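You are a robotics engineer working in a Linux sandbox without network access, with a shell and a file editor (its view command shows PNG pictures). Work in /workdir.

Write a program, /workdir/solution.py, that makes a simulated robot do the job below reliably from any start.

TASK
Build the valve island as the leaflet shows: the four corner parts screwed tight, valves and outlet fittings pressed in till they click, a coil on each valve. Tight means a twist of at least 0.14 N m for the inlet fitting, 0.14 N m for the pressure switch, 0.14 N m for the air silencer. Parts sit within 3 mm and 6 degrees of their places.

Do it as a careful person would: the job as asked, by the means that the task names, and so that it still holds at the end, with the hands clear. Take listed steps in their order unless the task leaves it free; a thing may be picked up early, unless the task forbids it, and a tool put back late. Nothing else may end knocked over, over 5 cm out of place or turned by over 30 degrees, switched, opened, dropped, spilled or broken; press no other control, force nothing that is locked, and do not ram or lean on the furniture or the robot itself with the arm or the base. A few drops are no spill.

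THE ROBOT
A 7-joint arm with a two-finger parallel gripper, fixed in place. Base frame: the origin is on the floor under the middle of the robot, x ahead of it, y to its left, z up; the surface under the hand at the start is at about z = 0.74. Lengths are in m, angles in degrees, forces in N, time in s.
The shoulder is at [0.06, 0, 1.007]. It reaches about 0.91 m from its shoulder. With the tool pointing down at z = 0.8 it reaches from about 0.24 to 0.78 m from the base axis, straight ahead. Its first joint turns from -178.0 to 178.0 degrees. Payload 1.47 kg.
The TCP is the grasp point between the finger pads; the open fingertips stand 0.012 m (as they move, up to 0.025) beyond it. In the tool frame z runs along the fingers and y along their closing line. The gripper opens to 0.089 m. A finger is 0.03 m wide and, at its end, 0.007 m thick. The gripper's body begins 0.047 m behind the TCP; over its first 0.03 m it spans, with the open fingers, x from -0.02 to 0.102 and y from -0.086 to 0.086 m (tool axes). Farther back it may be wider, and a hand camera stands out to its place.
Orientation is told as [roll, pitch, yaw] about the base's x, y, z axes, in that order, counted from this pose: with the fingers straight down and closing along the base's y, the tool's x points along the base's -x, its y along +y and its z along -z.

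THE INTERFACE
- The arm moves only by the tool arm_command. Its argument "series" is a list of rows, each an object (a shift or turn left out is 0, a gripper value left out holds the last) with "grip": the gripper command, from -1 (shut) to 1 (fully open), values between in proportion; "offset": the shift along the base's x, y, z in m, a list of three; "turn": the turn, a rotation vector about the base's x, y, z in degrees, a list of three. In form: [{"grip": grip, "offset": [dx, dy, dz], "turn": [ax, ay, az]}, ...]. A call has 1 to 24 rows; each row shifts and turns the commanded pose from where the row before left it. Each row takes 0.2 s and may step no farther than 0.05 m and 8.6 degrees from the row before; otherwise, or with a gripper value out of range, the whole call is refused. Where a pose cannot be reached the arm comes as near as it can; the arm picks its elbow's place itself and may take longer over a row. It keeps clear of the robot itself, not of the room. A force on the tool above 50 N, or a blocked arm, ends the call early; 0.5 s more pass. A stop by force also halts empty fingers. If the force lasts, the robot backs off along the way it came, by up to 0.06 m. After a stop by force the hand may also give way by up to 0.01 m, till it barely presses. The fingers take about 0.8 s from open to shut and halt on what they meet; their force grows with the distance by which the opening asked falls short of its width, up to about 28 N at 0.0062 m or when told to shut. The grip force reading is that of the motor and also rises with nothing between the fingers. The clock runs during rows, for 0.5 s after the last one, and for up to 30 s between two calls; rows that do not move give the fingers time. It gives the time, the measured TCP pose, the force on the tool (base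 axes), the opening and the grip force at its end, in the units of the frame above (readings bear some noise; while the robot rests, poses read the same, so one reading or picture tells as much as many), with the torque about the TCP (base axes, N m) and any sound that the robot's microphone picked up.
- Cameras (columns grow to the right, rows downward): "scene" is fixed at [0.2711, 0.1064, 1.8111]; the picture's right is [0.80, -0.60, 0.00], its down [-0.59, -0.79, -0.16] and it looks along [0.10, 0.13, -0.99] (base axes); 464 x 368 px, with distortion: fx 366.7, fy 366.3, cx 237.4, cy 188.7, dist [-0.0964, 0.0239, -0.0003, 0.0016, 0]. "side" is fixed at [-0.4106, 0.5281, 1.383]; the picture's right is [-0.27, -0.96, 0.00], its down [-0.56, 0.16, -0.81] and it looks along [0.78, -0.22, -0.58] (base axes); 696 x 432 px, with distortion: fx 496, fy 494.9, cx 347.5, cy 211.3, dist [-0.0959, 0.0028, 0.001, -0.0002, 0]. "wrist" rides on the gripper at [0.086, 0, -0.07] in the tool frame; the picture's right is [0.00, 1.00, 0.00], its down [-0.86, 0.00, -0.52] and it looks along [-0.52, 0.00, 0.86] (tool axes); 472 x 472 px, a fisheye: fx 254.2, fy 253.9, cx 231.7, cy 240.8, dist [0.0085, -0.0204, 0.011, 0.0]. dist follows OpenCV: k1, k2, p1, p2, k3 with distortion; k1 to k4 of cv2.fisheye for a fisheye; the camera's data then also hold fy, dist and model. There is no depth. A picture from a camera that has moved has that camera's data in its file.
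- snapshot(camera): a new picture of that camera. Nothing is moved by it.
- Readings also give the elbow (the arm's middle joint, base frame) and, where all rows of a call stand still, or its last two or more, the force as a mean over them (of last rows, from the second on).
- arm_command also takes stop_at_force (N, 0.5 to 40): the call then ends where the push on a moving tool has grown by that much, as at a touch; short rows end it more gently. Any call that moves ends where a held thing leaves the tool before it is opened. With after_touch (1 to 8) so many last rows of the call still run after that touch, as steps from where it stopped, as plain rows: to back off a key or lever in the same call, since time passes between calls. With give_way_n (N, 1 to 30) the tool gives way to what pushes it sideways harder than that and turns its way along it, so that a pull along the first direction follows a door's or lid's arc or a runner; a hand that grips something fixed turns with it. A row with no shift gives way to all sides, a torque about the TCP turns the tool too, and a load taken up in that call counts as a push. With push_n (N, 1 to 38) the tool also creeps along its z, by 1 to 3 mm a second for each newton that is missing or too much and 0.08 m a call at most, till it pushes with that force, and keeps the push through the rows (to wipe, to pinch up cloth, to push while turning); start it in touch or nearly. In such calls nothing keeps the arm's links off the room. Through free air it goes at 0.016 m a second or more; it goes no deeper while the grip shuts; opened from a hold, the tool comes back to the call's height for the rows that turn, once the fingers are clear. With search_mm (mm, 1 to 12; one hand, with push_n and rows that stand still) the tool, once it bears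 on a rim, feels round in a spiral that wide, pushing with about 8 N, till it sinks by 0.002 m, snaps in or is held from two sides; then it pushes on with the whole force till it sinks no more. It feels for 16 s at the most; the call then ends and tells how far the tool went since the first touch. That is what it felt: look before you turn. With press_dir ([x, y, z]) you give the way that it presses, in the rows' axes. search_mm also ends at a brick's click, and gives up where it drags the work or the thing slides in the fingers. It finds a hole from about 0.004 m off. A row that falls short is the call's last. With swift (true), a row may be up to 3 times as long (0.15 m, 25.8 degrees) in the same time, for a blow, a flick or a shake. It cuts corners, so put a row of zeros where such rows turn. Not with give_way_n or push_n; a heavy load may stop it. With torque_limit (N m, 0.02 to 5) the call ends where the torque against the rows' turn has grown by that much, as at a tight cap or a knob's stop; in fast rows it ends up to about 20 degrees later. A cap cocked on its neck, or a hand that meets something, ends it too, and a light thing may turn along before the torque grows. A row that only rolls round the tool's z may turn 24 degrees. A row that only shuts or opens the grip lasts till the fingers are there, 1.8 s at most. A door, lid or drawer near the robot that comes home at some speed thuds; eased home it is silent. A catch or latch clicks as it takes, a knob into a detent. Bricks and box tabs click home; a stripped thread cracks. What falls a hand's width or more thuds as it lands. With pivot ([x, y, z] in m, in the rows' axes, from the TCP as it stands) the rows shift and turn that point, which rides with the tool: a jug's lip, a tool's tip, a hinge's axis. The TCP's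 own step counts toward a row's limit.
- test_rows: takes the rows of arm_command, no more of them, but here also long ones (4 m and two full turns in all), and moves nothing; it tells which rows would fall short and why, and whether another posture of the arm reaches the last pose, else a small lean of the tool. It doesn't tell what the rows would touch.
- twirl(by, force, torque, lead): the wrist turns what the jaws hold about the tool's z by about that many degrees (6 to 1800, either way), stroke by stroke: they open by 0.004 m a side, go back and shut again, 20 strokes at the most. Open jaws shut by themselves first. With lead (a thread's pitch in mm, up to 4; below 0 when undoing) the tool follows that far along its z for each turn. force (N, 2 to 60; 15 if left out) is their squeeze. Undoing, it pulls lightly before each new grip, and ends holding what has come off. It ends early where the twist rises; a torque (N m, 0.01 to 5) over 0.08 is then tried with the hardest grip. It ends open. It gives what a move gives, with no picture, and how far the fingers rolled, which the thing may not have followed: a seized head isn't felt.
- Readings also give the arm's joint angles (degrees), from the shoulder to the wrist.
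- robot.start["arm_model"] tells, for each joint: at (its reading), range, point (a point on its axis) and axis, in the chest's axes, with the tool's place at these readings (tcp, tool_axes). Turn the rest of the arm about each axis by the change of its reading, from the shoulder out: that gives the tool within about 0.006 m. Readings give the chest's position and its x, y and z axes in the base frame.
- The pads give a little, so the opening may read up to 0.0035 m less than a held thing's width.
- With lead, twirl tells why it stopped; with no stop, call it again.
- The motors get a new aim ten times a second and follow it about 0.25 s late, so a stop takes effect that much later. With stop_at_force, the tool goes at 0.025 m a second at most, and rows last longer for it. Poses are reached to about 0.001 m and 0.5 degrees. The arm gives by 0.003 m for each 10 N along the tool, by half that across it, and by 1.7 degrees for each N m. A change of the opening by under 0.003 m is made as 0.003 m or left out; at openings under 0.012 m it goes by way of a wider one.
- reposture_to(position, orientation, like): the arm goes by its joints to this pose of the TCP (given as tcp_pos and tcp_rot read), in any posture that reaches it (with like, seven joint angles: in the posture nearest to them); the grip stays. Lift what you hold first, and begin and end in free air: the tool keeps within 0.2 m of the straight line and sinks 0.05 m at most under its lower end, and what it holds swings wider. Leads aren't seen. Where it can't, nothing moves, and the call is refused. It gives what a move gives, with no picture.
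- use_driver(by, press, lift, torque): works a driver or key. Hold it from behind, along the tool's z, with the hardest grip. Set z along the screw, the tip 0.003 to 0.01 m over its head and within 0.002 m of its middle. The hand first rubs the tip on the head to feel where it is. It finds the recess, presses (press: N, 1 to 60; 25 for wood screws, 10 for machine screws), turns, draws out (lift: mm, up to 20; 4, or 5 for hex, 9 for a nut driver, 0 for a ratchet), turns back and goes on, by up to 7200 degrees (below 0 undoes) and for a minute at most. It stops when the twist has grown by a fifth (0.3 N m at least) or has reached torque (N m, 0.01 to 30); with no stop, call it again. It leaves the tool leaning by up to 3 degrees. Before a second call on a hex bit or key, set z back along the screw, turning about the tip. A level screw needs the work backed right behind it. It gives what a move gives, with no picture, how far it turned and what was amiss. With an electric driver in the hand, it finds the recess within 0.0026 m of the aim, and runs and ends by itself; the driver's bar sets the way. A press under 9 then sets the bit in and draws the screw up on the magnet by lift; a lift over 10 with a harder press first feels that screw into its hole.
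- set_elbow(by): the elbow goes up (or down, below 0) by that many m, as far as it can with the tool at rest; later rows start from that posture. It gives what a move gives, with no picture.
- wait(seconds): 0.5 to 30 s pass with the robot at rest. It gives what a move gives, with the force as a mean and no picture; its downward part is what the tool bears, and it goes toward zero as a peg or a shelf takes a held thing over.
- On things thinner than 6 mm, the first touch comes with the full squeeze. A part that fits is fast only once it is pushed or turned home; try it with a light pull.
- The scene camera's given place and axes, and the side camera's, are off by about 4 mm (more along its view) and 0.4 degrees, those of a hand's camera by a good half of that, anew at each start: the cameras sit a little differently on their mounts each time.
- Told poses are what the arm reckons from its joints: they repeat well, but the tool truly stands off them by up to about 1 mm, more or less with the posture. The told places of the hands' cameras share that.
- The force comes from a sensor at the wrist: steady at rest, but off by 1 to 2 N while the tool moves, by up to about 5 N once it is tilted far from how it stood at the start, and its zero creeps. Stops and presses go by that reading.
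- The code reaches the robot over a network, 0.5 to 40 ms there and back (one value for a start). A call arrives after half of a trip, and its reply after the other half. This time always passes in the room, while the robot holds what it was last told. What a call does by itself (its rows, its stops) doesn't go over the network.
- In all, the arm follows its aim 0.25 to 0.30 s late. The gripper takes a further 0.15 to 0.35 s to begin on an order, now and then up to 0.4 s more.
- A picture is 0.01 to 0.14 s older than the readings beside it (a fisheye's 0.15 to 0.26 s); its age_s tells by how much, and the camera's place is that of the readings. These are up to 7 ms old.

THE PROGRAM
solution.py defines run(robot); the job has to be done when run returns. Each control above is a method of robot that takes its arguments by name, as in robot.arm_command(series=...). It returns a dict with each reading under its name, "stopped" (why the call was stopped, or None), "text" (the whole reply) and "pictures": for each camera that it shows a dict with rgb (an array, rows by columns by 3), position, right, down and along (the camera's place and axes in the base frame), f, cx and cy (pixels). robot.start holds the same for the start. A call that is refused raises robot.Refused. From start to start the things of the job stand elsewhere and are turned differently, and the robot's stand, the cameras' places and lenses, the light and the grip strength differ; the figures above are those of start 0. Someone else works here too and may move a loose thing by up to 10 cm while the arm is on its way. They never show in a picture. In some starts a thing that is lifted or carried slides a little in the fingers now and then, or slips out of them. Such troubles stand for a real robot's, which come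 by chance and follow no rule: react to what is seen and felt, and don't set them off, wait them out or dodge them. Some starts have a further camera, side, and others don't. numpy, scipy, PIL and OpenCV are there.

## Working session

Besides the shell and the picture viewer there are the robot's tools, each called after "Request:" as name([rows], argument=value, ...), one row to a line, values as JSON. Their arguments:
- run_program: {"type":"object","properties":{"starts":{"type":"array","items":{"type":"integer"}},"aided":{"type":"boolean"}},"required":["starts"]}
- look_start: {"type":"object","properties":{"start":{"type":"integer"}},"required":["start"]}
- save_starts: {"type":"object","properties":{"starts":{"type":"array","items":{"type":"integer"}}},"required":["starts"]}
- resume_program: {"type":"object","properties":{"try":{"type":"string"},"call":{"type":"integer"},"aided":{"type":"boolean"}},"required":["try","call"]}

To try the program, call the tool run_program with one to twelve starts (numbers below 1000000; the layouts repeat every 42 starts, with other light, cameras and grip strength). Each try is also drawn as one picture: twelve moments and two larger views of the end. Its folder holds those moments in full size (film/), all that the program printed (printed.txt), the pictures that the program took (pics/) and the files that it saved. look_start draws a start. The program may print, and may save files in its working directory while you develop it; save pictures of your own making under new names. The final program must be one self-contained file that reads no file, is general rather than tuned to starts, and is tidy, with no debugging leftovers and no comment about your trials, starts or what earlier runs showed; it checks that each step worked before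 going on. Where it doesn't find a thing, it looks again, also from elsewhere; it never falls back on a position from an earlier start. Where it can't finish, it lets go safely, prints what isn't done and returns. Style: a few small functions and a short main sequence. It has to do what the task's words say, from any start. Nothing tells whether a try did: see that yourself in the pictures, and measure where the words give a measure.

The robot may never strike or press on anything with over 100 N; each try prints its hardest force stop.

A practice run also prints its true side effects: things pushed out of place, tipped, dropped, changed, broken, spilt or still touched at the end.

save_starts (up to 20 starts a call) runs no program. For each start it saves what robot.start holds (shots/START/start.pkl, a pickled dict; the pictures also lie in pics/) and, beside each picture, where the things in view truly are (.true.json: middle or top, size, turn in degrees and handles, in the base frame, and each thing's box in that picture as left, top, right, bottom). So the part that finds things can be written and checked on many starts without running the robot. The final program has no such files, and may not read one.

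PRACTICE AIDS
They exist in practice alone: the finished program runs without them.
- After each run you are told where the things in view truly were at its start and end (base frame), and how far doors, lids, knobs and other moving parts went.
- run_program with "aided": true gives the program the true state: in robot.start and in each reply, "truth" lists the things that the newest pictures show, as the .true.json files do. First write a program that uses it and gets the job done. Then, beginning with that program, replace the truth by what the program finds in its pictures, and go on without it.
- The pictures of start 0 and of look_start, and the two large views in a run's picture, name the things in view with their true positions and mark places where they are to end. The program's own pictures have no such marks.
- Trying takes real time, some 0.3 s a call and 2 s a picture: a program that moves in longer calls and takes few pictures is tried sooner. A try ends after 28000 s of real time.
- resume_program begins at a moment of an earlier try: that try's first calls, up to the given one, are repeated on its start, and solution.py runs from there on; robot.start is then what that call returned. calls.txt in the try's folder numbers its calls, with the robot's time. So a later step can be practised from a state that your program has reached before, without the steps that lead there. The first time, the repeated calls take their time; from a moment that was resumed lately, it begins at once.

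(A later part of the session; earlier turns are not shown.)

```bash
cd /workdir && cat src/c_find.py
```

```text
# ---------------------------------------------------------------- finding the parts

PIXELS = np.dstack(np.meshgrid(np.arange(472), np.arange(386)))
SUNK = 9
KEY_COLOURS = {"silencer": ["bronze", "brass"], "inlet": ["purple"], "switch": ["teal"], "coil": ["black"],
               "orange fitting": ["orange"], "blue fitting": ["blue"],
               "green valve": ["green"], "red valve": ["red"], "white valve": ["black", "yellow"]}
IMPORTANCE = np.array([{"yellow": 6, "copper": 2, "purple": 2, "steel": 0.6}.get(name, 1) for name in NAMES])


def likeness(rgb):
    """From 0 to 255: how well each pixel suits each of the COLOURS, compared with the one that it suits best."""
    light, scores = np.log(rgb + 0.05).astype(np.float32), []
    for wanted, (shade, hue) in zip(np.log(PALETTE + 0.05), SHADING):
        tint = wanted - wanted.mean() + [1e-6, 0, -1e-6]
        axes = np.array([np.full(3, 1 / 3), unit(tint), unit(np.cross(tint, [1, 1, 1]))])
        axes /= np.array([[shade], [hue + 0.22 * np.linalg.norm(tint)], [hue]])
        error = light @ axes.T.astype(np.float32) - (axes @ wanted).astype(np.float32)
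        scores.append(float(np.log(abs(np.linalg.det(axes)))) - 0.5 * np.einsum("...k,...k", error, error))
    scores = np.array(scores, np.float32)
    for colour, alike in ((PLATE, NEUTRAL), (STEEL, [STEEL, SHADE]), (BLACK, [BLACK, HAND])):
        scores[colour] = scores[alike].max(0)
    return (255 * np.exp(np.maximum(scores - np.maximum(scores.max(0), -3), -9))).astype(np.uint8)


def find_table(views, frame):
    """The rectangle that has the table's colour, square to its front edge. The frame's x runs from tray to tray."""
    xs, ys = np.arange(-440, 960, 8), np.arange(-360, 600, 4)
    points = apply(frame, grid(xs, ys, [TABLE]))
    votes = 1e4 * np.outer(np.abs(xs - 300) < 450, np.abs(ys) < 135).ravel()
    for view in views:
        pixels = view.project(points)
        near = view.shows(pixels) & (np.linalg.norm(points - view.eye, axis=1) < 700)
        votes += near * (likeness(view.sample(pixels))[NAMES.index("table")] - 100.0)
    mask = cv2.morphologyEx((votes > 0).reshape(len(xs), -1).astype(np.uint8), cv2.MORPH_OPEN, np.ones((3, 5)))
    _, labels, stats, _ = cv2.connectedComponentsWithStats(mask)
    top, columns = labels == 1 + stats[1:, cv2.CC_STAT_AREA].argmax(), np.abs(xs - 300) < 500
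    slope, edge = siegelslopes(ys[top.argmax(1)][columns], xs[columns])
    frame = frame @ pose([0, edge, TABLE], about(Z, np.degrees(np.arctan(slope))))
    x, y, _ = apply(np.linalg.inv(frame), points[top.ravel()]).T
    shape = Shape(("table", -20, 0, (np.ptp(x) / 2, y.max() / 2)), step=40)
    return Thing("table", frame @ pose([(x.min() + x.max()) / 2, y.max() / 2, 0]), shape)


class Backdrop:
    """What a view would show of the known things alone: their distance and colour at each pixel."""

    def __init__(self, view, things):
        self.view, self.things = view, things
        self.rays, self.likeness = view.rays(PIXELS).astype(np.float32), likeness(view.rgb[:386] / view.camera.white)
        self.depth, self.colour = np.where(view.shows(PIXELS), np.inf, 0), np.zeros(PIXELS.shape[:2], np.uint8)
        for thing in (view.hand, *things):
            self.add(thing)
        self.depth[np.isinf(self.depth)] = 0

    def add(self, thing):
        pixels = self.view.project(apply(thing.T, thing.shape.hull))
        (u0, v0), (u1, v1) = np.clip([pixels.min(0) - 2, pixels.max(0) + 3], 0, PIXELS[-1, -1] + 1).astype(int)
        for v in range(v0, v1, 48):
            for u in range(u0, u1, 48):
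                tile = np.s_[v:min(v + 48, v1), u:min(u + 48, u1)]
                hits = cast([thing], self.view.eye, self.rays[tile].reshape(-1, 3))
                depth, _, colour = (a.reshape(self.depth[tile].shape) for a in hits)
                nearer = depth < self.depth[tile]
                self.depth[tile][nearer] = 0 if thing.kind in ("hand", "leaflet", "aside") else depth[nearer]
                self.colour[tile][nearer] = colour[nearer]

    def gain(self, colour, v, u):
        """From -1 to 1: how much better the colour numbers explain the pixels than the known things do."""
        suited = self.likeness[colour, v, u] / 255
        return suited - np.maximum(self.likeness[self.colour[v, u], v, u] / 255, 0.5 - suited)

    def sights(self, poses, shape):
        toward = np.einsum("ni,nij->nj", self.view.eye - spot(poses, shape.middle), poses[:, :3, :3])
        return (toward @ SIGHTS.T).argmax(1)

    def evidence(self, poses, shape):
        """For each pose of a shape: the area for it less that against, the area that can tell, the share in sight."""
        local, colour, area = (table[self.sights(poses, shape)] for table in shape.skin)
        points, colour = apply(poses, local), shape.lit(poses, local, colour)
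        u, v = np.moveaxis(self.view.project(points).round().astype(int).clip(0, PIXELS[-1, -1]), -1, 0)
        shown = np.linalg.norm(points - self.view.eye, axis=-1) < self.depth[v, u] + 1
        weight = shown * area[:, None] * IMPORTANCE[colour]
        telling = colour != self.colour[v, u]
        return np.array([np.sum(self.gain(colour, v, u) * weight, 1), np.sum(weight * telling, 1), shown.mean(1)])

    def blobs(self, colour):
        """Rays to unexplained spots of a colour that are about as large as a part."""
        gain = self.gain(NAMES.index(colour), PIXELS[..., 1], PIXELS[..., 0])
        mask = (gain > 0.5) & (self.depth > 0) & (self.depth < 450)
        mask = cv2.morphologyEx(mask.astype(np.uint8), cv2.MORPH_OPEN, np.ones((2, 2)))
        _, labels, _, centres = cv2.connectedComponentsWithStats(mask)
        areas = np.bincount(labels.ravel(), (self.depth.ravel() / self.view.camera.focal[0]) ** 2)
        least = 12 if colour == "yellow" else 45
        return self.view.rays(centres[1:][(areas[1:] > least) & (areas[1:] < 4000)])


@lru_cache(None)
def postures(kind):
    """Turns in which a part may be found; first those in which it rests on a flat top."""
    yaws = about(Z, np.arange(0, 360, 15))[:, None]
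    if "valve" in kind:
        resting = yaws @ turn([[0, 0, 0], [90, 0, 0], [-90, 0, 0], [0, 90, 0], [0, -90, 0]])
        return resting.reshape(-1, 3, 3), (yaws @ swing(directions(50)[10:], Z)).reshape(-1, 3, 3)
    resting = np.vstack([yaws[:, 0] @ about(Y, 90), about(Y, [0, 180])])
    return resting, (yaws @ about(Y, [30, 60, 120])).reshape(-1, 3, 3)


def guesses(kind, colour, eye, ray):
    """Poses that would show a part's colour along a ray: the resting ones and the leaning ones."""
    shape, found = SHAPES[kind], []
    for turns, levels in zip(postures(kind), ([0, 16 - SUNK, 16, 27 - SUNK, 27, 60.5], [0])):
        points, colours, _ = (table[(-ray @ turns @ SIGHTS.T).argmax(1)] for table in shape.skin)
        share = (colours == NAMES.index(colour))[..., None] + 1e-6
        anchor = (turns @ (np.sum(points * share, 1) / share.sum(1))[..., None])[..., 0]
        height = TABLE + np.c_[levels] - (turns[:, 2] @ shape.hull.T).min(1) + anchor[:, 2]
        found.append(pose(eye + ray * ((height - eye[2]) / ray[2])[..., None] - anchor, turns).reshape(-1, 4, 4))
    return found


def hovering(poses, shape, ground):
    """How far poses are from resting on the ground; upright parts may also sit in a hole."""
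    gap = ground.gap(apply(poses, shape.hull[::5]))
    in_hole = (poses[:, 2, 2] > 0.98) & (poses[:, 2, 3] > TABLE + 4) & (gap < -SUNK / 2)
    return np.abs(gap + SUNK * in_hole)


def quality_of(part, backdrops):
    gain, area, share = sum(backdrop.evidence(part.T[None], part.shape) for backdrop in backdrops)[:, 0]
    return min(1, gain / (area + 50)) * min(1, share / 0.6)


def settle(kind, resting, leaning, backdrops, ground):
    """The resting pose that explains the pictures best and, if it is better still, a leaning one; with scores."""
    shape = SHAPES[kind]
    centre = shape.middle

    def score(poses):
        gain = sum(backdrop.evidence(poses, shape)[0] for backdrop in backdrops) / len(backdrops)
        return gain - 20 * np.clip(hovering(poses, shape, ground) - 1, 0, None)

    off = hovering(resting, shape, ground)
    resting = resting[off <= max(2, off.min())]
    poses, scores = climb(score, resting, (3, 3, 0, 0, 0, 8), centre, keep=6, rounds=5, tries=20)
    found = [(Thing(kind, poses[0]), scores[0])]
    if quality_of(found[0][0], backdrops) > 0.2:
        others, gains = climb(score, np.vstack([poses[:2], leaning]), (3, 3, 3, 10, 10, 10), centre, keep=6, rounds=7)
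        if gains[0] > 1.1 * scores[0] + 15:
            found.append((Thing(kind, others[0]), gains[0]))
    return found


def showing(backdrops, point, most=4):
    """The backdrops that give the best sight of a point."""
    found = []
    for backdrop in backdrops:
        u, v = backdrop.view.project(point).round().astype(int).clip(0, PIXELS[-1, -1])
        distance = np.linalg.norm(point - backdrop.view.eye)
        if backdrop.depth[v, u] > distance - 15:
            found.append((distance, backdrop))
    return [backdrop for _, backdrop in sorted(found, key=lambda pair: pair[0])[:most]]


def candidates(kind, backdrops, ground):
    """Parts of a kind that might explain the unexplained spots, each with its score and the backdrops that show it."""
    found, sure = [], []
    for backdrop, colour in product(backdrops, KEY_COLOURS[kind]):
        eye = backdrop.view.eye
        for ray in backdrop.blobs(colour):
            if sure and np.isfinite(cast(sure, eye, ray[None])[0][0]):
                continue
            near = showing(backdrops, eye + ray * (TABLE + 25 - eye[2]) / ray[2]) or [backdrop]
            for part, score in settle(kind, *guesses(kind, colour, eye, ray), near, ground):
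                quality = quality_of(part, near)
                if quality > 0.1:
                    found.append((score * quality, part, near))
                views = [other.view for other in near]
                if quality > 0.5 and fit(Thing(kind, part.T), views, backdrop.things, TUMBLING) > 0.45:
                    sure.append(part)
    return found


def find_parts(wanted, backdrops, ground, table, others, trust):
    """Finds as many of the wanted kinds (a list with repeats) as the backdrops leave unexplained, clear ones first."""
    wanted, found, refined = list(wanted), [], {}
    options = [option for kind in sorted(set(wanted)) for option in candidates(kind, backdrops, ground)]
    options.sort(key=lambda option: -option[0] * trust(option[1]))
    demands = [(0.25, 0.5), (0.25, 0.35), (0.1, 0.55), (0.25, 0.2)]
    for (least_colours, least_edges), (_, guess, near) in product(demands, options):
        on_table = (np.abs(spot(np.linalg.inv(table.T), guess.middle)) < table.shape.half[0] + 10)[:2].all()
        if guess.kind not in wanted or not on_table or any(overlap(guess, other) > 0.2 for other in others + found):
            continue
        if not trust(guess) or quality_of(guess, near) < least_colours:
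            continue
        if guess not in refined:
            part, views = Thing(guess.kind, guess.T), [backdrop.view for backdrop in near]
            refined[guess] = part, refine(part, views, [*backdrops[0].things, *found], ground)
        part, edges = refined[guess]
        if edges * min(1, trust(part)) > least_edges:
            part.quality = quality_of(guess, near)  #DEV
            found.append(part)
            wanted.remove(part.kind)
            for backdrop in backdrops if wanted else []:
                backdrop.add(part)
    return found


def overlap(part, other):
    """The share of a part's outside that lies within another part."""
    offsets = np.abs(apply(np.linalg.inv(other.T) @ part.T, part.shape.hull)[:, None] - other.shape.centre)
    return (offsets < other.shape.half).all(2).any(1).mean()


def at_rest(part, ground):
    """The nearest pose in which the part rests squarely on the ground or in a hole."""
    up = part.T[2, :3]
    rests = np.vstack([X, -X, Y, -Y, Z] if part.family == "valve" else [unit(up * [1, 1, 0]), Z, -Z])
    centre = part.shape.middle
    T = nudged(part.T, np.zeros(6), centre)
    T[:3, :3] = swing(T[:3, :3] @ rests[(rests @ up).argmax()], Z) @ T[:3, :3]
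    T[:3, 3] += spot(part.T, centre) - spot(T, centre)
    gap = ground.gap(apply(T, part.shape.hull))
    in_hole = T[2, 2] > 0.99 and T[2, 3] - gap > TABLE + SUNK and gap < -SUNK / 2 and part.kind != "coil"
    T[2, 3] -= gap + SUNK * in_hole
    return T


def leans(part, rest, things, ground):
    """Whether a part's pose is far from any rest, or the part has something beside it to lean on."""
    hull = apply(part.T, part.shape.hull)
    around = ground.at(hull[:, None] + 5 * np.array([X, -X, Y, -Y]))
    neighbours = [apply(other.T, other.shape.hull[::3]) for other in things
                  if other.family in GRIP_ZONE and other.is_near([part.middle], 70)]
    return (part.T[2, :3] @ rest[2, :3] < np.cos(np.radians(14)) or np.ptp(around) > 5
            or any(np.linalg.norm(hull[::3, None] - points, axis=2).min() < 4 for points in neighbours))


def refine(part, views, others, ground):
    """Fits a part to its edges, at rest unless leaning suits them clearly better. Gives the share of edges found."""
    leaning = Thing(part.kind, part.T)
    free = fit(leaning, views, others, TUMBLING)
    rests = [at_rest(part, ground), at_rest(leaning, ground)]
    rests = [Thing(part.kind, T) for T in rests[:1 + (np.abs(rests[0] - rests[1]).max() > 1)]]
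    square, k = max((fit(rest, views, others, (4, 4, 0.3, 0.3, 0.3, 10)), k) for k, rest in enumerate(rests))
    part.T = rests[k].T
    if free > 1.15 * square + 0.03 and leans(leaning, part.T, others, ground):
        sunk = -ground.gap(apply(leaning.T, part.shape.hull))
        if sunk > 1 and leaning.T[2, 2] < 0.8:
            toward = unit(views[-1].eye - leaning.middle)
            leaning.T = pose(toward * min(sunk - 0.5, 5)) @ leaning.T
            free = fit(leaning, views, others, (1, 1, 0.2, 1, 1, 3), (2, 1.5))
        part.T = leaning.T if free > 1.15 * square + 0.03 else part.T
    if part.kind == "coil" and part.T[2, 2] < 0:
        part.T = part.T @ pose(22 * Z, about(X, 180))
    part.info = (square, free)  #DEV
    return max(square, free)
```

```bash
cd /workdir && cat src/d_arm.py src/e_world.py
```

```text
# ---------------------------------------------------------------- moving

AXIS = np.array([60.0, 0.0, 0.0])
OPEN = 88.8


class Trouble(Exception):
    """A step that did not work out."""


class Relief:
    """The height of the highest thing over every square millimetre."""
    CORNER, SIZE = (-500, -900), (1700, 2100)

    def __init__(self, things, grow=0):
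        self.z = np.full(self.SIZE, TABLE, np.float32)
        for thing in things:
            (x, y), patch = self.patch(thing.shape, thing.T.tobytes())
            window = self.z[x:x + patch.shape[0], y:y + patch.shape[1]]
            np.maximum(window, patch, out=window)
        self.z = (cv2.dilate if grow >= 0 else cv2.erode)(self.z, np.ones((2 * abs(grow) + 1,) * 2))

    @classmethod
    @lru_cache(60)
    def patch(cls, shape, packed_pose):
        thing = Thing("", np.frombuffer(packed_pose).reshape(4, 4), shape)
        hull = apply(thing.T, shape.hull)[:, :2] - cls.CORNER
        low, high = (np.clip(v, 0, cls.SIZE).astype(int) for v in (hull.min(0) - 1, hull.max(0) + 3))
        points = grid(np.arange(low[0], high[0]), np.arange(low[1], high[1]), [0]) + np.r_[cls.CORNER, 0]
        eye = points.mean(0) + 1e6 * Z
        rows = np.array_split(points, len(points) // 2000 + 1)
        depth = np.concatenate([cast([thing], eye, row - eye)[0] for row in rows])
        return low, (1e6 * (1 - np.minimum(depth, 1))).reshape(high - low).astype(np.float32)

    def at(self, points):
        x, y = ((points[..., k] + (0.5 - self.CORNER[k])).astype(np.int32) for k in (0, 1))
        return self.z.take(x * self.SIZE[1] + y, mode="clip")

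    def gap(self, points):
        """How far each set of points stays above everything."""
        return (points[..., 2] - self.at(points)).min(-1)


def to_polar(T):
    """Azimuth, radius and height of tool poses, then yaw from the azimuth, roll and tilt."""
    x, y, z = np.moveaxis(T[..., :3, 3] - AXIS, -1, 0)
    azimuth = np.degrees(np.arctan2(y, x))
    yaw, roll, tilt = Rotation.from_matrix(T[..., :3, :3] @ FINGERS_DOWN).as_euler("ZXY", degrees=True).T
    return np.stack([azimuth, np.hypot(x, y), z, (yaw - azimuth) % 360, roll, tilt], -1)


def from_polar(values):
    azimuth, radius, z, yaw, roll, tilt = np.moveaxis(np.asarray(values, float), -1, 0)
    p = AXIS + about(Z, azimuth) @ X * radius[..., None] + np.multiply.outer(z, Z)
    return pose(p, about(Z, azimuth + yaw) @ about(X, roll) @ about(Y, tilt) @ FINGERS_DOWN)


def between(corners, step=47, angle=8.2):
    """Tool poses along a chain of polar corners, no more than a row apart."""
    poses = []
    for a, b in zip(corners[:-1], corners[1:]):
        fine = from_polar(np.linspace(a, b, 21))
        way = np.linalg.norm(np.diff(fine[:, :3, 3], axis=0), axis=1).max()
        roll = np.linalg.norm(twist_between(fine[:-1], fine[1:]), axis=1).max()
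        rows = int(np.ceil(20 * max(way / step, roll / angle) - 1e-3))
        poses += list(from_polar(np.linspace(a, b, rows + 1))[1:])
    return np.array(poses or [from_polar(corners[-1])])


class Kinematics:
    """The arm's joints, from the model that the robot gives."""

    def __init__(self, start):
        model, chest, origin = start["arm_model"], np.array(start["chest axes"]).T, np.array(start["chest position"])
        self.at = np.array(model["at"])
        self.points = (np.array(model["point"]) @ chest.T + origin) * 1000
        self.axes = unit(np.array(model["axis"]) @ chest.T)
        self.tool = pose((chest @ model["tcp"] + origin) * 1000, chest @ np.array(model["tool_axes"]).T)

    def forward(self, q):
        T, points, axes = np.tile(np.eye(4), (len(q), 1, 1)), [], []
        for point, axis, angle in zip(self.points, self.axes, (q - self.at).T):
            points.append(spot(T, point))
            axes.append(T[:, :3, :3] @ axis)
            R = about(axis, angle)
            T = T @ pose(point - R @ point, R)
        return T @ self.tool, np.stack(points, 1), np.stack(axes, 1)

    def solve(self, poses):
        """Joint angles with the elbow up, a strain (infinite where out of reach) and points round the wrist."""
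        wrist, polar = poses[:, :3, 3] - 230 * poses[:, :3, 2] - AXIS, to_polar(poses)
        q = np.tile([0.0, 10, 0, 105, 0, 65, 0], (len(poses), 1))
        q[:, 0] = np.degrees(np.arctan2(wrist[:, 1], wrist[:, 0]))
        q[:, 6] = 180 - polar[:, 3]
        moving = [0, 1, 3, 4, 5, 6]
        for _ in range(16):
            T, points, axes = self.forward(q)
            error = np.hstack([(poses - T)[:, :3, 3] / 300, np.radians(twist_between(T, poses))])
            J = np.concatenate([np.cross(axes, T[:, None, :3, 3] - points) / 300, axes], 2)[:, moving]
            step = np.linalg.solve(J @ J.transpose(0, 2, 1) + 1e-3 * np.eye(6), J @ error[..., None])[..., 0]
            q[:, moving] += np.degrees(step / np.maximum(1, np.abs(step).max(1, keepdims=True) / 0.4))
        excess = np.c_[(np.abs(q[:, 6]) - 125) / 40, (np.abs(q[:, 4]) - 60) / 50, (45 - q[:, 5]) / 30,
                       (q[:, 5] - 115) / 25, (55 - q[:, 3]) / 22, (q[:, 3] - 145) / 34].clip(0)
        fine = (np.linalg.norm(error, axis=1) < 3e-3) & (excess.max(1) < 1)
        joints = np.stack([points[:, 6], points[:, 5], 0.7 * points[:, 5] + 0.3 * points[:, 3]], 1)
        bulk = (joints[:, :, None] + 60 * directions(20)).reshape(len(q), -1, 3)
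        return q, np.where(fine, (excess ** 2).sum(1), np.inf), bulk


class Arm:
    """Moves the tool through poses and keeps the newest reading and the sounds heard."""

    def __init__(self, robot):
        self.robot, self.reading, self.aim = robot, robot.start, tool_pose(robot.start)
        self.kinematics, self.heard = Kinematics(robot.start), ""

    @property
    def T(self):
        return tool_pose(self.reading)

    @property
    def width(self):
        return self.reading["width"] * 1000

    @property  #DEV
    def force(self):  #DEV
        return np.array(self.reading.get("mean force", self.reading["contact_force"]))  #DEV
    def send(self, name, **arguments):
        self.reading = getattr(self.robot, name)(**arguments)
        self.heard += self.reading["text"].partition("heard")[2].split("\n")[0]
        if "left the tool" in (self.reading["stopped"] or ""):
            self.aim = self.T
            raise Trouble("the part slipped out of the jaws")

    def call(self, name, **arguments):
        """Calls a control that leaves the arm wherever it ends."""
        self.send(name, **arguments)
        self.aim = self.T
        return self.reading["stopped"] or ""

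    def follow(self, poses, width=None, rest=0, **options):
        """Steps through the poses; gives the reason if that ended early."""
        rows = []
        for T in poses:
            rows.append({"offset": ((T - self.aim)[:3, 3] / 1000).tolist(),
                         "turn": twist_between(self.aim, T).tolist()})
            self.aim = T
        rows += [{} for _ in range(rest)]
        if width is not None:
            rows[0]["grip"] = float(np.clip(2 * width / OPEN - 1, -1, 1))
        for first in range(0, len(rows), 24):
            self.send("arm_command", series=rows[first:first + 24], **options)
            if self.reading["stopped"] or "out of reach" in self.reading["text"]:
                self.aim = self.T
                return self.reading["stopped"] or "out of reach"
        return None

    def shift(self, by, step=40, **options):
        n = int(np.linalg.norm(by) / step) + 1
        return self.follow(pose(np.outer(np.arange(1, n + 1) / n, by)) @ self.aim, **options)

    def settle(self):
        """In free air: takes half of the difference between the measured pose and the aim as lasting."""
        self.aim = nudged(self.aim, np.r_[(self.T - self.aim)[:3, 3], twist_between(self.aim, self.T)] / 2)

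    def grip(self, width):
        self.follow([], width, rest=1)

    def push(self, force, twist=0.0):
        """Presses along the tool and yields to the sides; a twist to and fro lets a chamfer find its way."""
        swings = (0, 0, 0, 0, 0, 0, 1, 1, -1, -1, -1, -1, 1, 1, 0, 0) if twist else (0,) * 10
        self.call("arm_command", series=[{"turn": [0, 0, twist * k]} for k in swings], push_n=force, give_way_n=1)

    def raise_elbow(self):
        """Undoes the elbow's drift to the side."""
        q = self.kinematics.solve(self.aim[None])[0]
        sag = self.kinematics.forward(q)[1][0, 3, 2] - self.reading["elbow"][2] * 1000
        if sag > 12:
            aim = self.aim
            self.call("set_elbow", by=min(0.3, sag / 1000))
            log("elbow", round(sag), self.reading["joint angles"][2], (self.T - aim)[:3, 3].round(1))  #DEV
            self.follow([aim], rest=2)

    def repost(self, T):
        """Goes to a pose in free air by the joints, ending with the elbow up."""
        q = self.kinematics.solve(T[None])[0][0]
        angles = Rotation.from_matrix(T[:3, :3] @ FINGERS_DOWN).as_euler("xyz", degrees=True)
        self.call("reposture_to", position=(T[:3, 3] / 1000).tolist(), orientation=angles.tolist(), like=q.tolist())

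    def route(self, start, goal, relief, points):
        """Poses from start to goal that carry the points (tool axes) over everything, or None."""
        a, b = to_polar(start), to_polar(goal)
        hubs = [np.r_[v[0], np.clip(v[1], 300, 600), v[2], np.clip(v[3], 35, 325), 0, 0] for v in (a, b)]
        upright = np.abs(np.r_[a[4:], b[4:]]).max() < 20 or abs(a[3] - b[3]) < 40
        for middle in ([[], hubs] if upright else [hubs]):
            corners = np.array([a, *middle, b])
            lift = max(0, 8 - relief.gap(apply(between(corners, 14, 4), points)).min())
            poses = between(np.vstack([a, corners + lift * np.eye(6)[2], b]) if lift else corners)
            _, strain, wrist = self.kinematics.solve(poses)
            within_reach = np.isfinite(strain[min(2, len(poses) - 1):]).all() and poses[:, 2, 3].max() < 1150
            if within_reach and relief.gap(wrist).min() > 0:
                return poses
        return None


# ---------------------------------------------------------------- looking round


def work_azimuth(data):
    """Roughly where the coloured parts lie, from the fixed camera's picture."""
    rgb = data["rgb"] + 10.0
    tint = np.log(rgb / np.median(rgb.reshape(-1, 3), 0))
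    tint -= tint.mean(2, keepdims=True)
    v, u = np.nonzero((np.ptp(tint, axis=2) > 0.6) & ((tint[..., 0] > 0) | (np.abs(tint[..., 1] - tint[..., 2]) > 0.3)))
    rays = np.c_[(u - data["cx"]) / data["f"], (v - data["cy"]) / data["f"], 1 + 0 * u]
    rays, eye = rays @ np.array([data["right"], data["down"], data["along"]]), np.array(data["position"]) * 1000
    x, y, _ = (eye + rays * (TABLE - eye[2]) / rays[:, 2:] - AXIS).T
    azimuths = np.degrees(np.arctan2(y, x))[np.abs(np.hypot(x, y) - 535) < 315]
    if len(azimuths) < 20:
        raise Trouble("no parts show in the fixed camera's picture")
    return np.mean(np.percentile(azimuths, [10, 90])) + 10


class Cell:
    """The robot and what it knows of the things on the table."""

    def __init__(self, robot):
        self.robot, self.arm, self.camera = robot, Arm(robot), Camera(robot.start)
        self.parts, self.trays, self.keep_out, self.failed, self.doubted = [], [], [], [], []
        self.manifold = self.leaflet = self.table = self.frame = self.held = self.taken_from = self.last_seen = None
        self.calibrated, self.surveys = False, 0

    def things(self, *without):
        things = [self.manifold, self.leaflet, *self.trays, *self.parts]
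        return [thing for thing in things if thing and thing not in without]

    def relief(self, grow, *without):
        return Relief(self.things(*without) + self.keep_out, grow)

    def ground(self):
        """What parts can rest on, a little shrunk to allow for errors."""
        return Relief([self.manifold, *self.trays, *self.keep_out[2:]], -2)

    def backdrop(self, view, *without):
        return Backdrop(view, [self.table, *self.things(*without), *self.keep_out])

    def snap(self):
        return View(self.camera, self.arm.reading, self.robot.snapshot(camera="wrist")["pictures"]["wrist"]["rgb"])

    def outline(self, width=None):
        """Points round the hand and what it holds, in tool axes."""
        points = hand(round(width or self.arm.width)).hull[::3]
        return np.vstack([points, apply(self.held.T, self.held.shape.hull)]) if self.held else points

    def go(self, goals, width=None):
        """Moves to the first of the goals that can be reached; gives its number."""
        relief, points = self.relief(9), self.outline(max(width or 0, self.arm.width))
        for k, goal in enumerate(goals):
            poses = self.arm.route(self.arm.aim, goal, relief, points)
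            if poses is not None:
                stopped = self.arm.follow(poses, width, rest=2)
                if stopped:
                    raise Trouble(f"the arm stopped on its way: {stopped}")
                self.arm.raise_elbow()
                return k
        raise Trouble("no free way")

    def look(self, point, distance, yaw=None, width=None):
        """A picture of a point from above, with the tool's yaw near the given or the present one."""
        azimuth, wanted = to_polar(pose(point))[0], to_polar(self.arm.aim)[3]
        wanted = wanted if yaw is None else (yaw - azimuth) % 360
        yaws, leans, extras = grid(np.r_[wanted, np.arange(40, 321, 20)], [0, 15, 30], [0, 25, 50, 100]).T
        lean = about(about(Z, azimuth) @ -Y, leans)
        R = lean @ about(Z, azimuth + yaws) @ FINGERS_DOWN
        goals = pose(point + lean @ Z * (distance + extras)[:, None] - R @ self.camera.mount[:3, 3], R)
        cost = np.abs(yaws - wanted) / 90 + leans / 10 + extras / 30 + self.arm.kinematics.solve(goals)[1]
        cost[self.relief(9).gap(apply(goals, self.outline(width))) < 8] = np.inf
        self.go(goals[np.argsort(cost)[:min(12, np.isfinite(cost).sum())]], width)
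        return self.snap()


def overview(cell, azimuth):
    """A picture from high over the table's front."""
    cell.go([from_polar([azimuth, 410, 1090, 90, 0, 0])], OPEN)
    return cell.snap()


def tray_white(trays, views):
    points = np.vstack([apply(tray.T, grid(spread(110, 20), spread(120, 20), [0])) for tray in trays])
    pixels = [view.project(points) for view in views]
    samples = [view.sample(p[view.shows(p)]) * view.camera.white for view, p in zip(views, pixels)]
    return np.median(np.vstack(samples), 0)


def surroundings(frame, leaflet):
    """Blocks round the bin, the partition and the leaflet's stand."""
    stand = Shape(*[("table", z, z + 20, (214, 156 - z * 0.577), 0, 150) for z in range(0, 240, 20)], step=50)
    return [Thing("aside", frame, Shape(("table", TABLE, 870, (100, 150), -250, 270), step=50)),
            Thing("aside", frame, Shape(("table", TABLE, 1300, (50, 300), -300, -100), step=50)),
            Thing("aside", leaflet.T @ pose(R=about(X, -60)) @ pose(-4 * Z), stand)]


def search_manifold(cell, guess):
    """Looks from an azimuth and to its sides till the manifold shows in the middle. Gives it and that view."""
    shape = cell.manifold.shape if cell.manifold else SHAPES["manifold"]
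    azimuths = list(guess + np.array([0, 20, -20, 40, -40]))
    for _ in range(6):
        azimuth = azimuths.pop(0) if azimuths else guess
        view = overview(cell, azimuth)
        frame = pose(from_polar([azimuth, 460, 0, 0, 0, 0])[:3, 3], about(Z, azimuth - 90))
        manifold, score = find_manifold(view, frame, shape)
        if score > 0.2 and abs(to_polar(manifold.T)[0] - azimuth) > 12:
            azimuths.insert(0, to_polar(manifold.T)[0])
        elif score > 0.45:
            return manifold, view
    raise Trouble("the manifold was not found")


def find_furniture(cell, guess):
    """Finds the manifold, the leaflet, the trays and the table, searching from an azimuth. Gives the views taken."""
    manifold, view = search_manifold(cell, guess)
    azimuth = to_polar(manifold.T)[0]
    views = [view] + [overview(cell, azimuth + offset) for offset in (-40, -15, 15, 40)]
    frame = pose(manifold.T[:3, 3] * [1, 1, 0], about(Z, azimuth - 90))
    yaws, span = np.arange(-44, 45, 4), np.arange(-210, 211, 14)
    leaflet = find_slab("leaflet", views, frame, span, np.arange(40, 310, 14), yaws, [manifold])
    trays = [find_slab("tray", views, frame, side * np.arange(170, 450, 14), span, yaws, [manifold, leaflet])
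             for side in (-1, 1)]
    left, right = (tray.T[:3, 3] for tray in trays)
    cell.manifold, cell.leaflet, cell.trays = manifold, leaflet, trays
    cell.frame = pose(left * [1, 1, 0], swing(X, unit(right - left)))
    cell.camera.white = tray_white(trays, views)
    cell.table, cell.keep_out = find_table(views, cell.frame), surroundings(cell.frame, leaflet)
    return views


def calibrate(cell, views):
    """Corrects the camera's told pose on the manifold's rings, seen in the given views and from three sides."""
    manifold, azimuth = cell.manifold, to_polar(cell.manifold.T)[0]
    yaws = azimuth + np.array([60, 180, 300])
    close = [cell.look(manifold.T[:3, 3] - about(Z, yaw) @ X * 15, 180, yaw) for yaw in yaws]
    for match, reaches in ((match_rings, (40, 10, 5)), (match_edges, (2, 1.5, 1.5))):
        fit(manifold, views + close, [], SLIDING, reaches, RING_PIECES, camera=cell.camera, match=match)
    quality = fit(manifold, close, [], SLIDING, (1.5,), RING_PIECES)
    log("calibrated", round(quality, 2))  #DEV
    if quality < 0.6:
        raise Trouble("the camera could not be calibrated")
    cell.calibrated = True


def survey(cell, wanted, views):
    """Looks over the trays and the table round them, from other places each time, and finds the wanted parts."""
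    aside, ahead, twist = [(0, 0, 0), (-50, 25, 25), (50, -25, -25)][cell.surveys % 3]
    cell.surveys += 1
    yaw = np.degrees(np.arctan2(*cell.frame[1::-1, 1])) + 180 + twist
    left, right = (tray.T[:3, 3] for tray in cell.trays)
    places = [(left, 150), (left, -50), (0.65 * left + 0.35 * right, -50), (0.65 * left + 0.35 * right, 110),
              (0.35 * left + 0.65 * right, 110), (0.35 * left + 0.65 * right, -50), (right, -50), (right, 170)]
    close = [cell.look(point + cell.frame[:3, :2] @ [aside, back + ahead], 250, yaw, OPEN) for point, back in places]
    cell.parts = []
    for thing in (cell.manifold, *cell.trays):
        pieces = RING_PIECES if thing is cell.manifold else None
        fit(thing, views + close, cell.things(thing), (3, 3, 0, 0, 0, 1), (3, 1.5), pieces)
    backdrops = [cell.backdrop(view) for view in close]
    cell.parts = find_parts(wanted, backdrops, cell.ground(), cell.table, [],
                            trust=lambda part: 0.5 if part.is_near(cell.doubted, 20) else 1)
    log("survey", len(cell.parts), "of", len(wanted), "; ".join(f"{p.kind} {p.middle.round().astype(int).tolist()} {p.T[2, 2]:.2f} q{p.quality:.2f} e{max(p.info):.2f}" for p in cell.parts if p.T[2, 2] < 0.99 or p.quality < 0.45 or max(p.info) < 0.45))  #DEV
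```

```bash
cd /workdir && cat src/f_plan.py
```

```text
# ---------------------------------------------------------------- planning grasps

# By family: the stretch of a part that takes the pads, and how far down it the fingertips reach for mounting.
GRIP_ZONE = {"fitting": (15, 30), "coil": (0, 22), "silencer": (19, 48), "switch": (21, 51), "inlet": (10, 38),
             "valve": (14, 42)}
TIP_LEVEL = {"fitting": 15, "coil": 6, "silencer": 24, "switch": 28, "inlet": 28, "valve": 26}

# T is the tool's pose in the part's frame; a square grasp meets two faces flat, so the part keeps its pose in the jaws.
Grasp = namedtuple("Grasp", "cost T width opening square")


def backed_off(T, distance):
    """Tool poses moved away from the table, square to the closing line."""
    line = T[..., :3, 1]
    return pose(unit(Z - line * line[..., 2:]) * distance) @ T


def reachable(cell, poses, relief):
    """The arm's strain at tool poses and on the way to them; infinite where it cannot go."""
    _, strain, wrist = cell.arm.kinematics.solve(np.vstack([poses, backed_off(poses, 50)]))
    return np.where(relief.gap(wrist) > 0, strain, np.inf).reshape(2, -1).max(0)


def faces(part, line, square):
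    """The points of a part (in its frame) that jaws closing along a line would meet, on either side."""
    low, high = GRIP_ZONE[part.family] if square or part.family == "valve" else (0, 99)
    hull = part.shape.hull[(part.shape.hull[:, 2] >= low) & (part.shape.hull[:, 2] <= high)]
    along = hull @ line
    return hull[along < along.min() + 1.2], hull[along > along.max() - 1.2]


def closing_lines(cell, part):
    """Lines in the part's frame along which the jaws may close, each with whether that makes a square grasp."""
    up = part.T[2, :3]
    if part.family == "valve":
        square = sorted((line for line in (X, Y) if abs(line @ up) < 0.75), key=lambda line: abs(line @ up))
    elif abs(up[2]) > 0.96:
        return [(line, True) for line in about(Z, np.arange(0, 180, 15)) @ X]
    else:
        square = about(Z, [0, -14, 14]) @ unit(np.cross(up, Z))
    slabs = [slab for slab in (cell.manifold, *cell.trays) if slab.is_near([part.middle], 230)]
    walls = [slab.T[:3, k] @ part.T[:3, :3] for slab in slabs for k in (0, 1)]
    level = [*walls, *about(up, np.arange(0, 180, 15)) @ unit(square[0] - up * (square[0] @ up))]
    askew = [line for line in level if np.abs(square @ line[:, None]).max() < 0.98]
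    return [(line, True) for line in square] + [(line, False) for line in askew]


def grasps_along(part, line, square, play, relief):
    """Grasps that close along one line, open by play on either side and stay clear of the relief."""
    sides, tight = faces(part, line, square), 0.4 * (play < 5)
    middle, width = (sides[0].mean(0) + sides[1].mean(0)) / 2, (sides[1] @ line).max() - (sides[0] @ line).min()
    opening, tip = 2 * (np.abs((part.shape.hull - middle) @ line).max() + play), fingertip(round(width))
    if opening > OPEN:
        return []
    y = part.T[:3, :3] @ line
    z = unit(y * y[2] - Z)
    tilts, slides = np.arange(-60, 61, 5 if square else 20), np.arange(-21, 22, 3 if square else 1.5)
    flip, tilt, slide = grid([0, 180], tilts, slides).T
    R = np.c_[np.cross(y, z), y, z] @ about(Z, flip) @ about(Y, tilt)
    T = pose(spot(part.T, middle) - R[:, :, 0] * slide[:, None] - R[:, :, 2] * (tip - 12), R)
    swept = np.vstack([hand(round(opening)).hull, hand(round(width), False).hull[::3]])
    T = backed_off(T, np.maximum(0, 1.5 - relief.gap(apply(T, swept)))[:, None] / -z[2])
    held = np.linalg.inv(T) @ part.T
    contacts = [apply(held, side) for side in sides]
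    within_pads = [np.minimum(15 - np.abs(c[..., 0]), tip - c[..., 2]) for c in contacts]
    hold = np.min([np.clip(depth / 3, 0, 1).mean(1) for depth in within_pads], 0)
    good = np.flatnonzero((hold > 0.2) & (apply(held, part.shape.hull)[..., 2].min(1) > tip - 56))
    for back in (0, 15, 35) if abs(y[2]) > 0.1 else ():
        good = good[relief.gap(apply(backed_off(T[good], back), swept)) > 1]
    cost = tight + 2 * (0.7 - hold).clip(0) + np.abs(slide) / 80 + np.abs(tilt) / 150 + abs(y[2]) + 0.5 * (not square)
    return [Grasp(cost[k], np.linalg.inv(held[k]), width, opening, square) for k in good]


def grasps(cell, part, only_square=False):
    """Ways to take a part from above as it lies, best first; the tightest only if there are no others."""
    lines = [(line, square) for line, square in closing_lines(cell, part) if square or not only_square]
    for margins in ([(6, 3), (3, 1)], [(2, 0)])[:2 - only_square]:
        margins = [(play, cell.relief(grow, part)) for play, grow in margins]
        found = [grasp for line, margin in product(lines, margins) for grasp in grasps_along(part, *line, *margin)]
        found = feasible(cell, part, found)
        if found:
            break
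    return found


def feasible(cell, part, found):
    """The grasps that the arm can reach, best first; those like one that has failed come late."""
    if not found:
        return []
    tools, marks = part.T @ np.array([grasp.T for grasp in found]), np.array([[0, 0, 25], [0, 30, 0], [30, 0, 0]])
    costs = reachable(cell, tools, cell.relief(3))
    for T in cell.failed:
        costs += 1.5 * (np.linalg.norm(apply(tools, marks) - apply(T, marks), axis=2).max(1) < 10)
    found = [grasp._replace(cost=grasp.cost + cost) for grasp, cost in zip(found, costs) if cost < np.inf]
    return sorted(found, key=lambda grasp: grasp.cost)


def mounting_grasps(cell, part):
    """Grasps along an upright part's axis, best first."""
    lines = [X] if part.family == "valve" else about(Z, np.arange(0, 180, 15)) @ X
    width = np.ptp(part.shape.hull[part.shape.hull[:, 2] > TIP_LEVEL[part.family], 0])
    found = []
    for play, relief, extra in ((6, cell.relief(3, part), 0), (3, cell.relief(1, part), 0.4)):
        for y in np.vstack([lines, np.negative(lines)]):
            T = pose(Z * (TIP_LEVEL[part.family] + fingertip(round(width))), np.c_[np.cross(y, -Z), y, -Z])
            lift = max(0, 2 - relief.gap(apply(part.T @ T, hand(round(width + 2 * play)).hull)))
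            if lift < 6:
                found.append(Grasp(extra + lift / 10, pose(lift * Z) @ T, width, width + 2 * play, True))
    return feasible(cell, part, found)


def free_spots(cell, part):
    """Places between the trays' rows of holes where a part can be set down; best first, with their costs."""
    spots = np.vstack([apply(tray.T, grid([-60, 0, 60], np.arange(-100, 101, 40), [0])) for tray in cell.trays])
    others = np.array([other.middle for other in cell.parts if other is not part] + [cell.manifold.middle])
    room = np.linalg.norm((spots[:, None] - others)[..., :2], axis=2).min(1)
    radius = np.linalg.norm((spots - AXIS)[:, :2], axis=1)
    way = np.linalg.norm(spots - part.middle, axis=1)
    cost = (np.abs(radius - 480) - 60).clip(0) / 150 + (80 - room).clip(0) / 40 + way / 800
    best = [k for k in np.argsort(cost) if room[k] > 40][:8]
    return spots[best], cost[best]


def set_down_poses(cell, part, grasp, attitude, height):
    """Costs and poses, best first, in which the part can be let go at a height in an attitude that is free to yaw."""
    spots, costs = free_spots(cell, part)
    k, yaw = grid(np.arange(len(spots)), np.arange(0, 360, 20)).T
    R = about(Z, yaw) @ attitude
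    level = height - (part.shape.hull @ attitude[2]).min()
    poses = pose(spots[k.astype(int)] - R @ part.shape.middle * [1, 1, 0] + Z * level, R)
    relief, tools = cell.relief(3, part), poses @ grasp.T
    clear = np.flatnonzero(relief.gap(apply(tools, hand(round(grasp.opening)).hull[::2])) > 1)
    cost = costs[k.astype(int)][clear] + (reachable(cell, tools[clear], relief) if len(clear) else 0)
    return [(c, T) for c, T in sorted(zip(cost, poses[clear]), key=lambda pair: pair[0]) if c < np.inf]


def best_move(cell, part, options, attitude_for, most=12, height=0):
    """The cheapest of the grasps that lets the part be set down in the attitude that goes with it, and where.

    The part may be let go up to the given height over the tray."""
    ranked, moves = [], []
    for grasp in options:
        attitude = attitude_for(grasp)
        up = attitude[2]
        room = (apply(grasp.T, hand(round(grasp.opening)).hull) @ up).min() - (part.shape.hull @ up).min()
        lean = np.degrees(np.arccos(np.clip(-up @ grasp.T[:3, 2], -1, 1)))
        if room + height > 1.2 and lean < 73:
            cost = grasp.cost + max(0, 4 - room) / 8 + max(0, lean - 55) / 40
            ranked.append((cost, grasp, attitude, max(0, 1.2 - room)))
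    for cost, grasp, *release in sorted(ranked, key=lambda entry: entry[0])[:most]:
        places = set_down_poses(cell, part, grasp, *release)
        moves += [(cost + places[0][0], grasp, [T for _, T in places])] if places else []
    return min(moves, key=lambda move: move[0], default=(np.inf, None, []))[1:]


def plan_standing_up(cell, part, options):
    """A grasp and the poses that stand the part upright on a tray, best first; the grasp is None if there is none."""
    upward = np.array([Z, -Z]) if part.family == "coil" else [Z]
    return best_move(cell, part, [grasp for grasp in options if grasp.square],
                     lambda grasp: swing(min(upward, key=lambda up: up @ grasp.T[:3, 2]), Z))


def plan_laying_down(cell, part, options):
    """A grasp and the poses that lay the part on a tray, or else just move it there."""
    def toppled(grasp):
        across = np.cross(grasp.T[:3, 1], Z)
        return swing(-unit(across) * np.sign(across @ grasp.T[:3, 2] + 1e-6), Z)

    rest = at_rest(part, cell.ground())[:3, :3]
    move = best_move(cell, part, options if part.T[2, 2] < -0.8 else [], toppled, height=10)
    return move if move[0] else best_move(cell, part, options, lambda _: rest, most=4)


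def easiest_first(cell, part, places, next_grasp, easy):
    """The places, led by one from which the part's next grasp is easy; each turn of the part is tried once."""
    start, ground, costs = part.T, cell.ground(), {}
    for k, T in enumerate(places):
        if min(costs.values(), default=np.inf) <= easy:
            break
        if not any(np.allclose(T[:3, :3], places[j][:3, :3]) for j in costs):
            part.T = at_rest(Thing(part.kind, T), ground)
            grasp = next_grasp()
            costs[k] = grasp.cost if grasp else np.inf
    part.T = start
    return places and [places[min(costs, key=costs.get)], *places]


def direct_grasp(cell, part, seat):
    """A grasp with which the part can go straight to its seat, or None."""
    for grasp in mounting_grasps(cell, part) if seat is not None and part.T[2, 2] > 0.995 else []:
        if seat_poses(cell, part, grasp, seat):
            return grasp
        if part.family != "valve":
            raise Trouble(f"the hand has no room at the place of the {part.kind}")
    return None


def plan_move(cell, part, seat=None):
    """A grasp, and poses in which to set the part down unless it can go straight to its seat; no grasp if stuck."""
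    grasp = direct_grasp(cell, part, seat)
    if grasp:
        return grasp, []
    options = grasps(cell, part)
    grasp, places = plan_standing_up(cell, part, options)
    if grasp:
        return grasp, easiest_first(cell, part, places, lambda: direct_grasp(cell, part, seat), 0.3)
    grasp, places = plan_laying_down(cell, part, options)
    return grasp, easiest_first(cell, part, places,
                                lambda: plan_standing_up(cell, part, grasps(cell, part, True))[0], 1.1)


def seat_poses(cell, part, grasp, seat):
    """Poses of the part in its seat (in the manifold's frame) that leave room for the hand, best first."""
    yaws = np.arange(0, 360, 15) if part.family != "valve" else np.zeros(1)
    poses, relief = seat @ pose(R=about(Z, yaws)), cell.relief(1, part)
    tools = cell.manifold.T @ poses @ grasp.T
    strain = reachable(cell, tools, relief)
    for play, extra in ((2.5, np.inf), (4.5, 0.5), (6.5, 0.3)):
        strain += np.where(relief.gap(apply(tools, hand(round(grasp.width + 2 * play)).hull)) > 2, 0, extra)
    lens = spot(np.linalg.inv(cell.manifold.T) @ tools, cell.camera.mount[:3, 3])
    cost = strain + np.linalg.norm(lens[:, :2], axis=1) / 400
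    return [poses[k] for k in np.argsort(cost) if cost[k] < np.inf]
```

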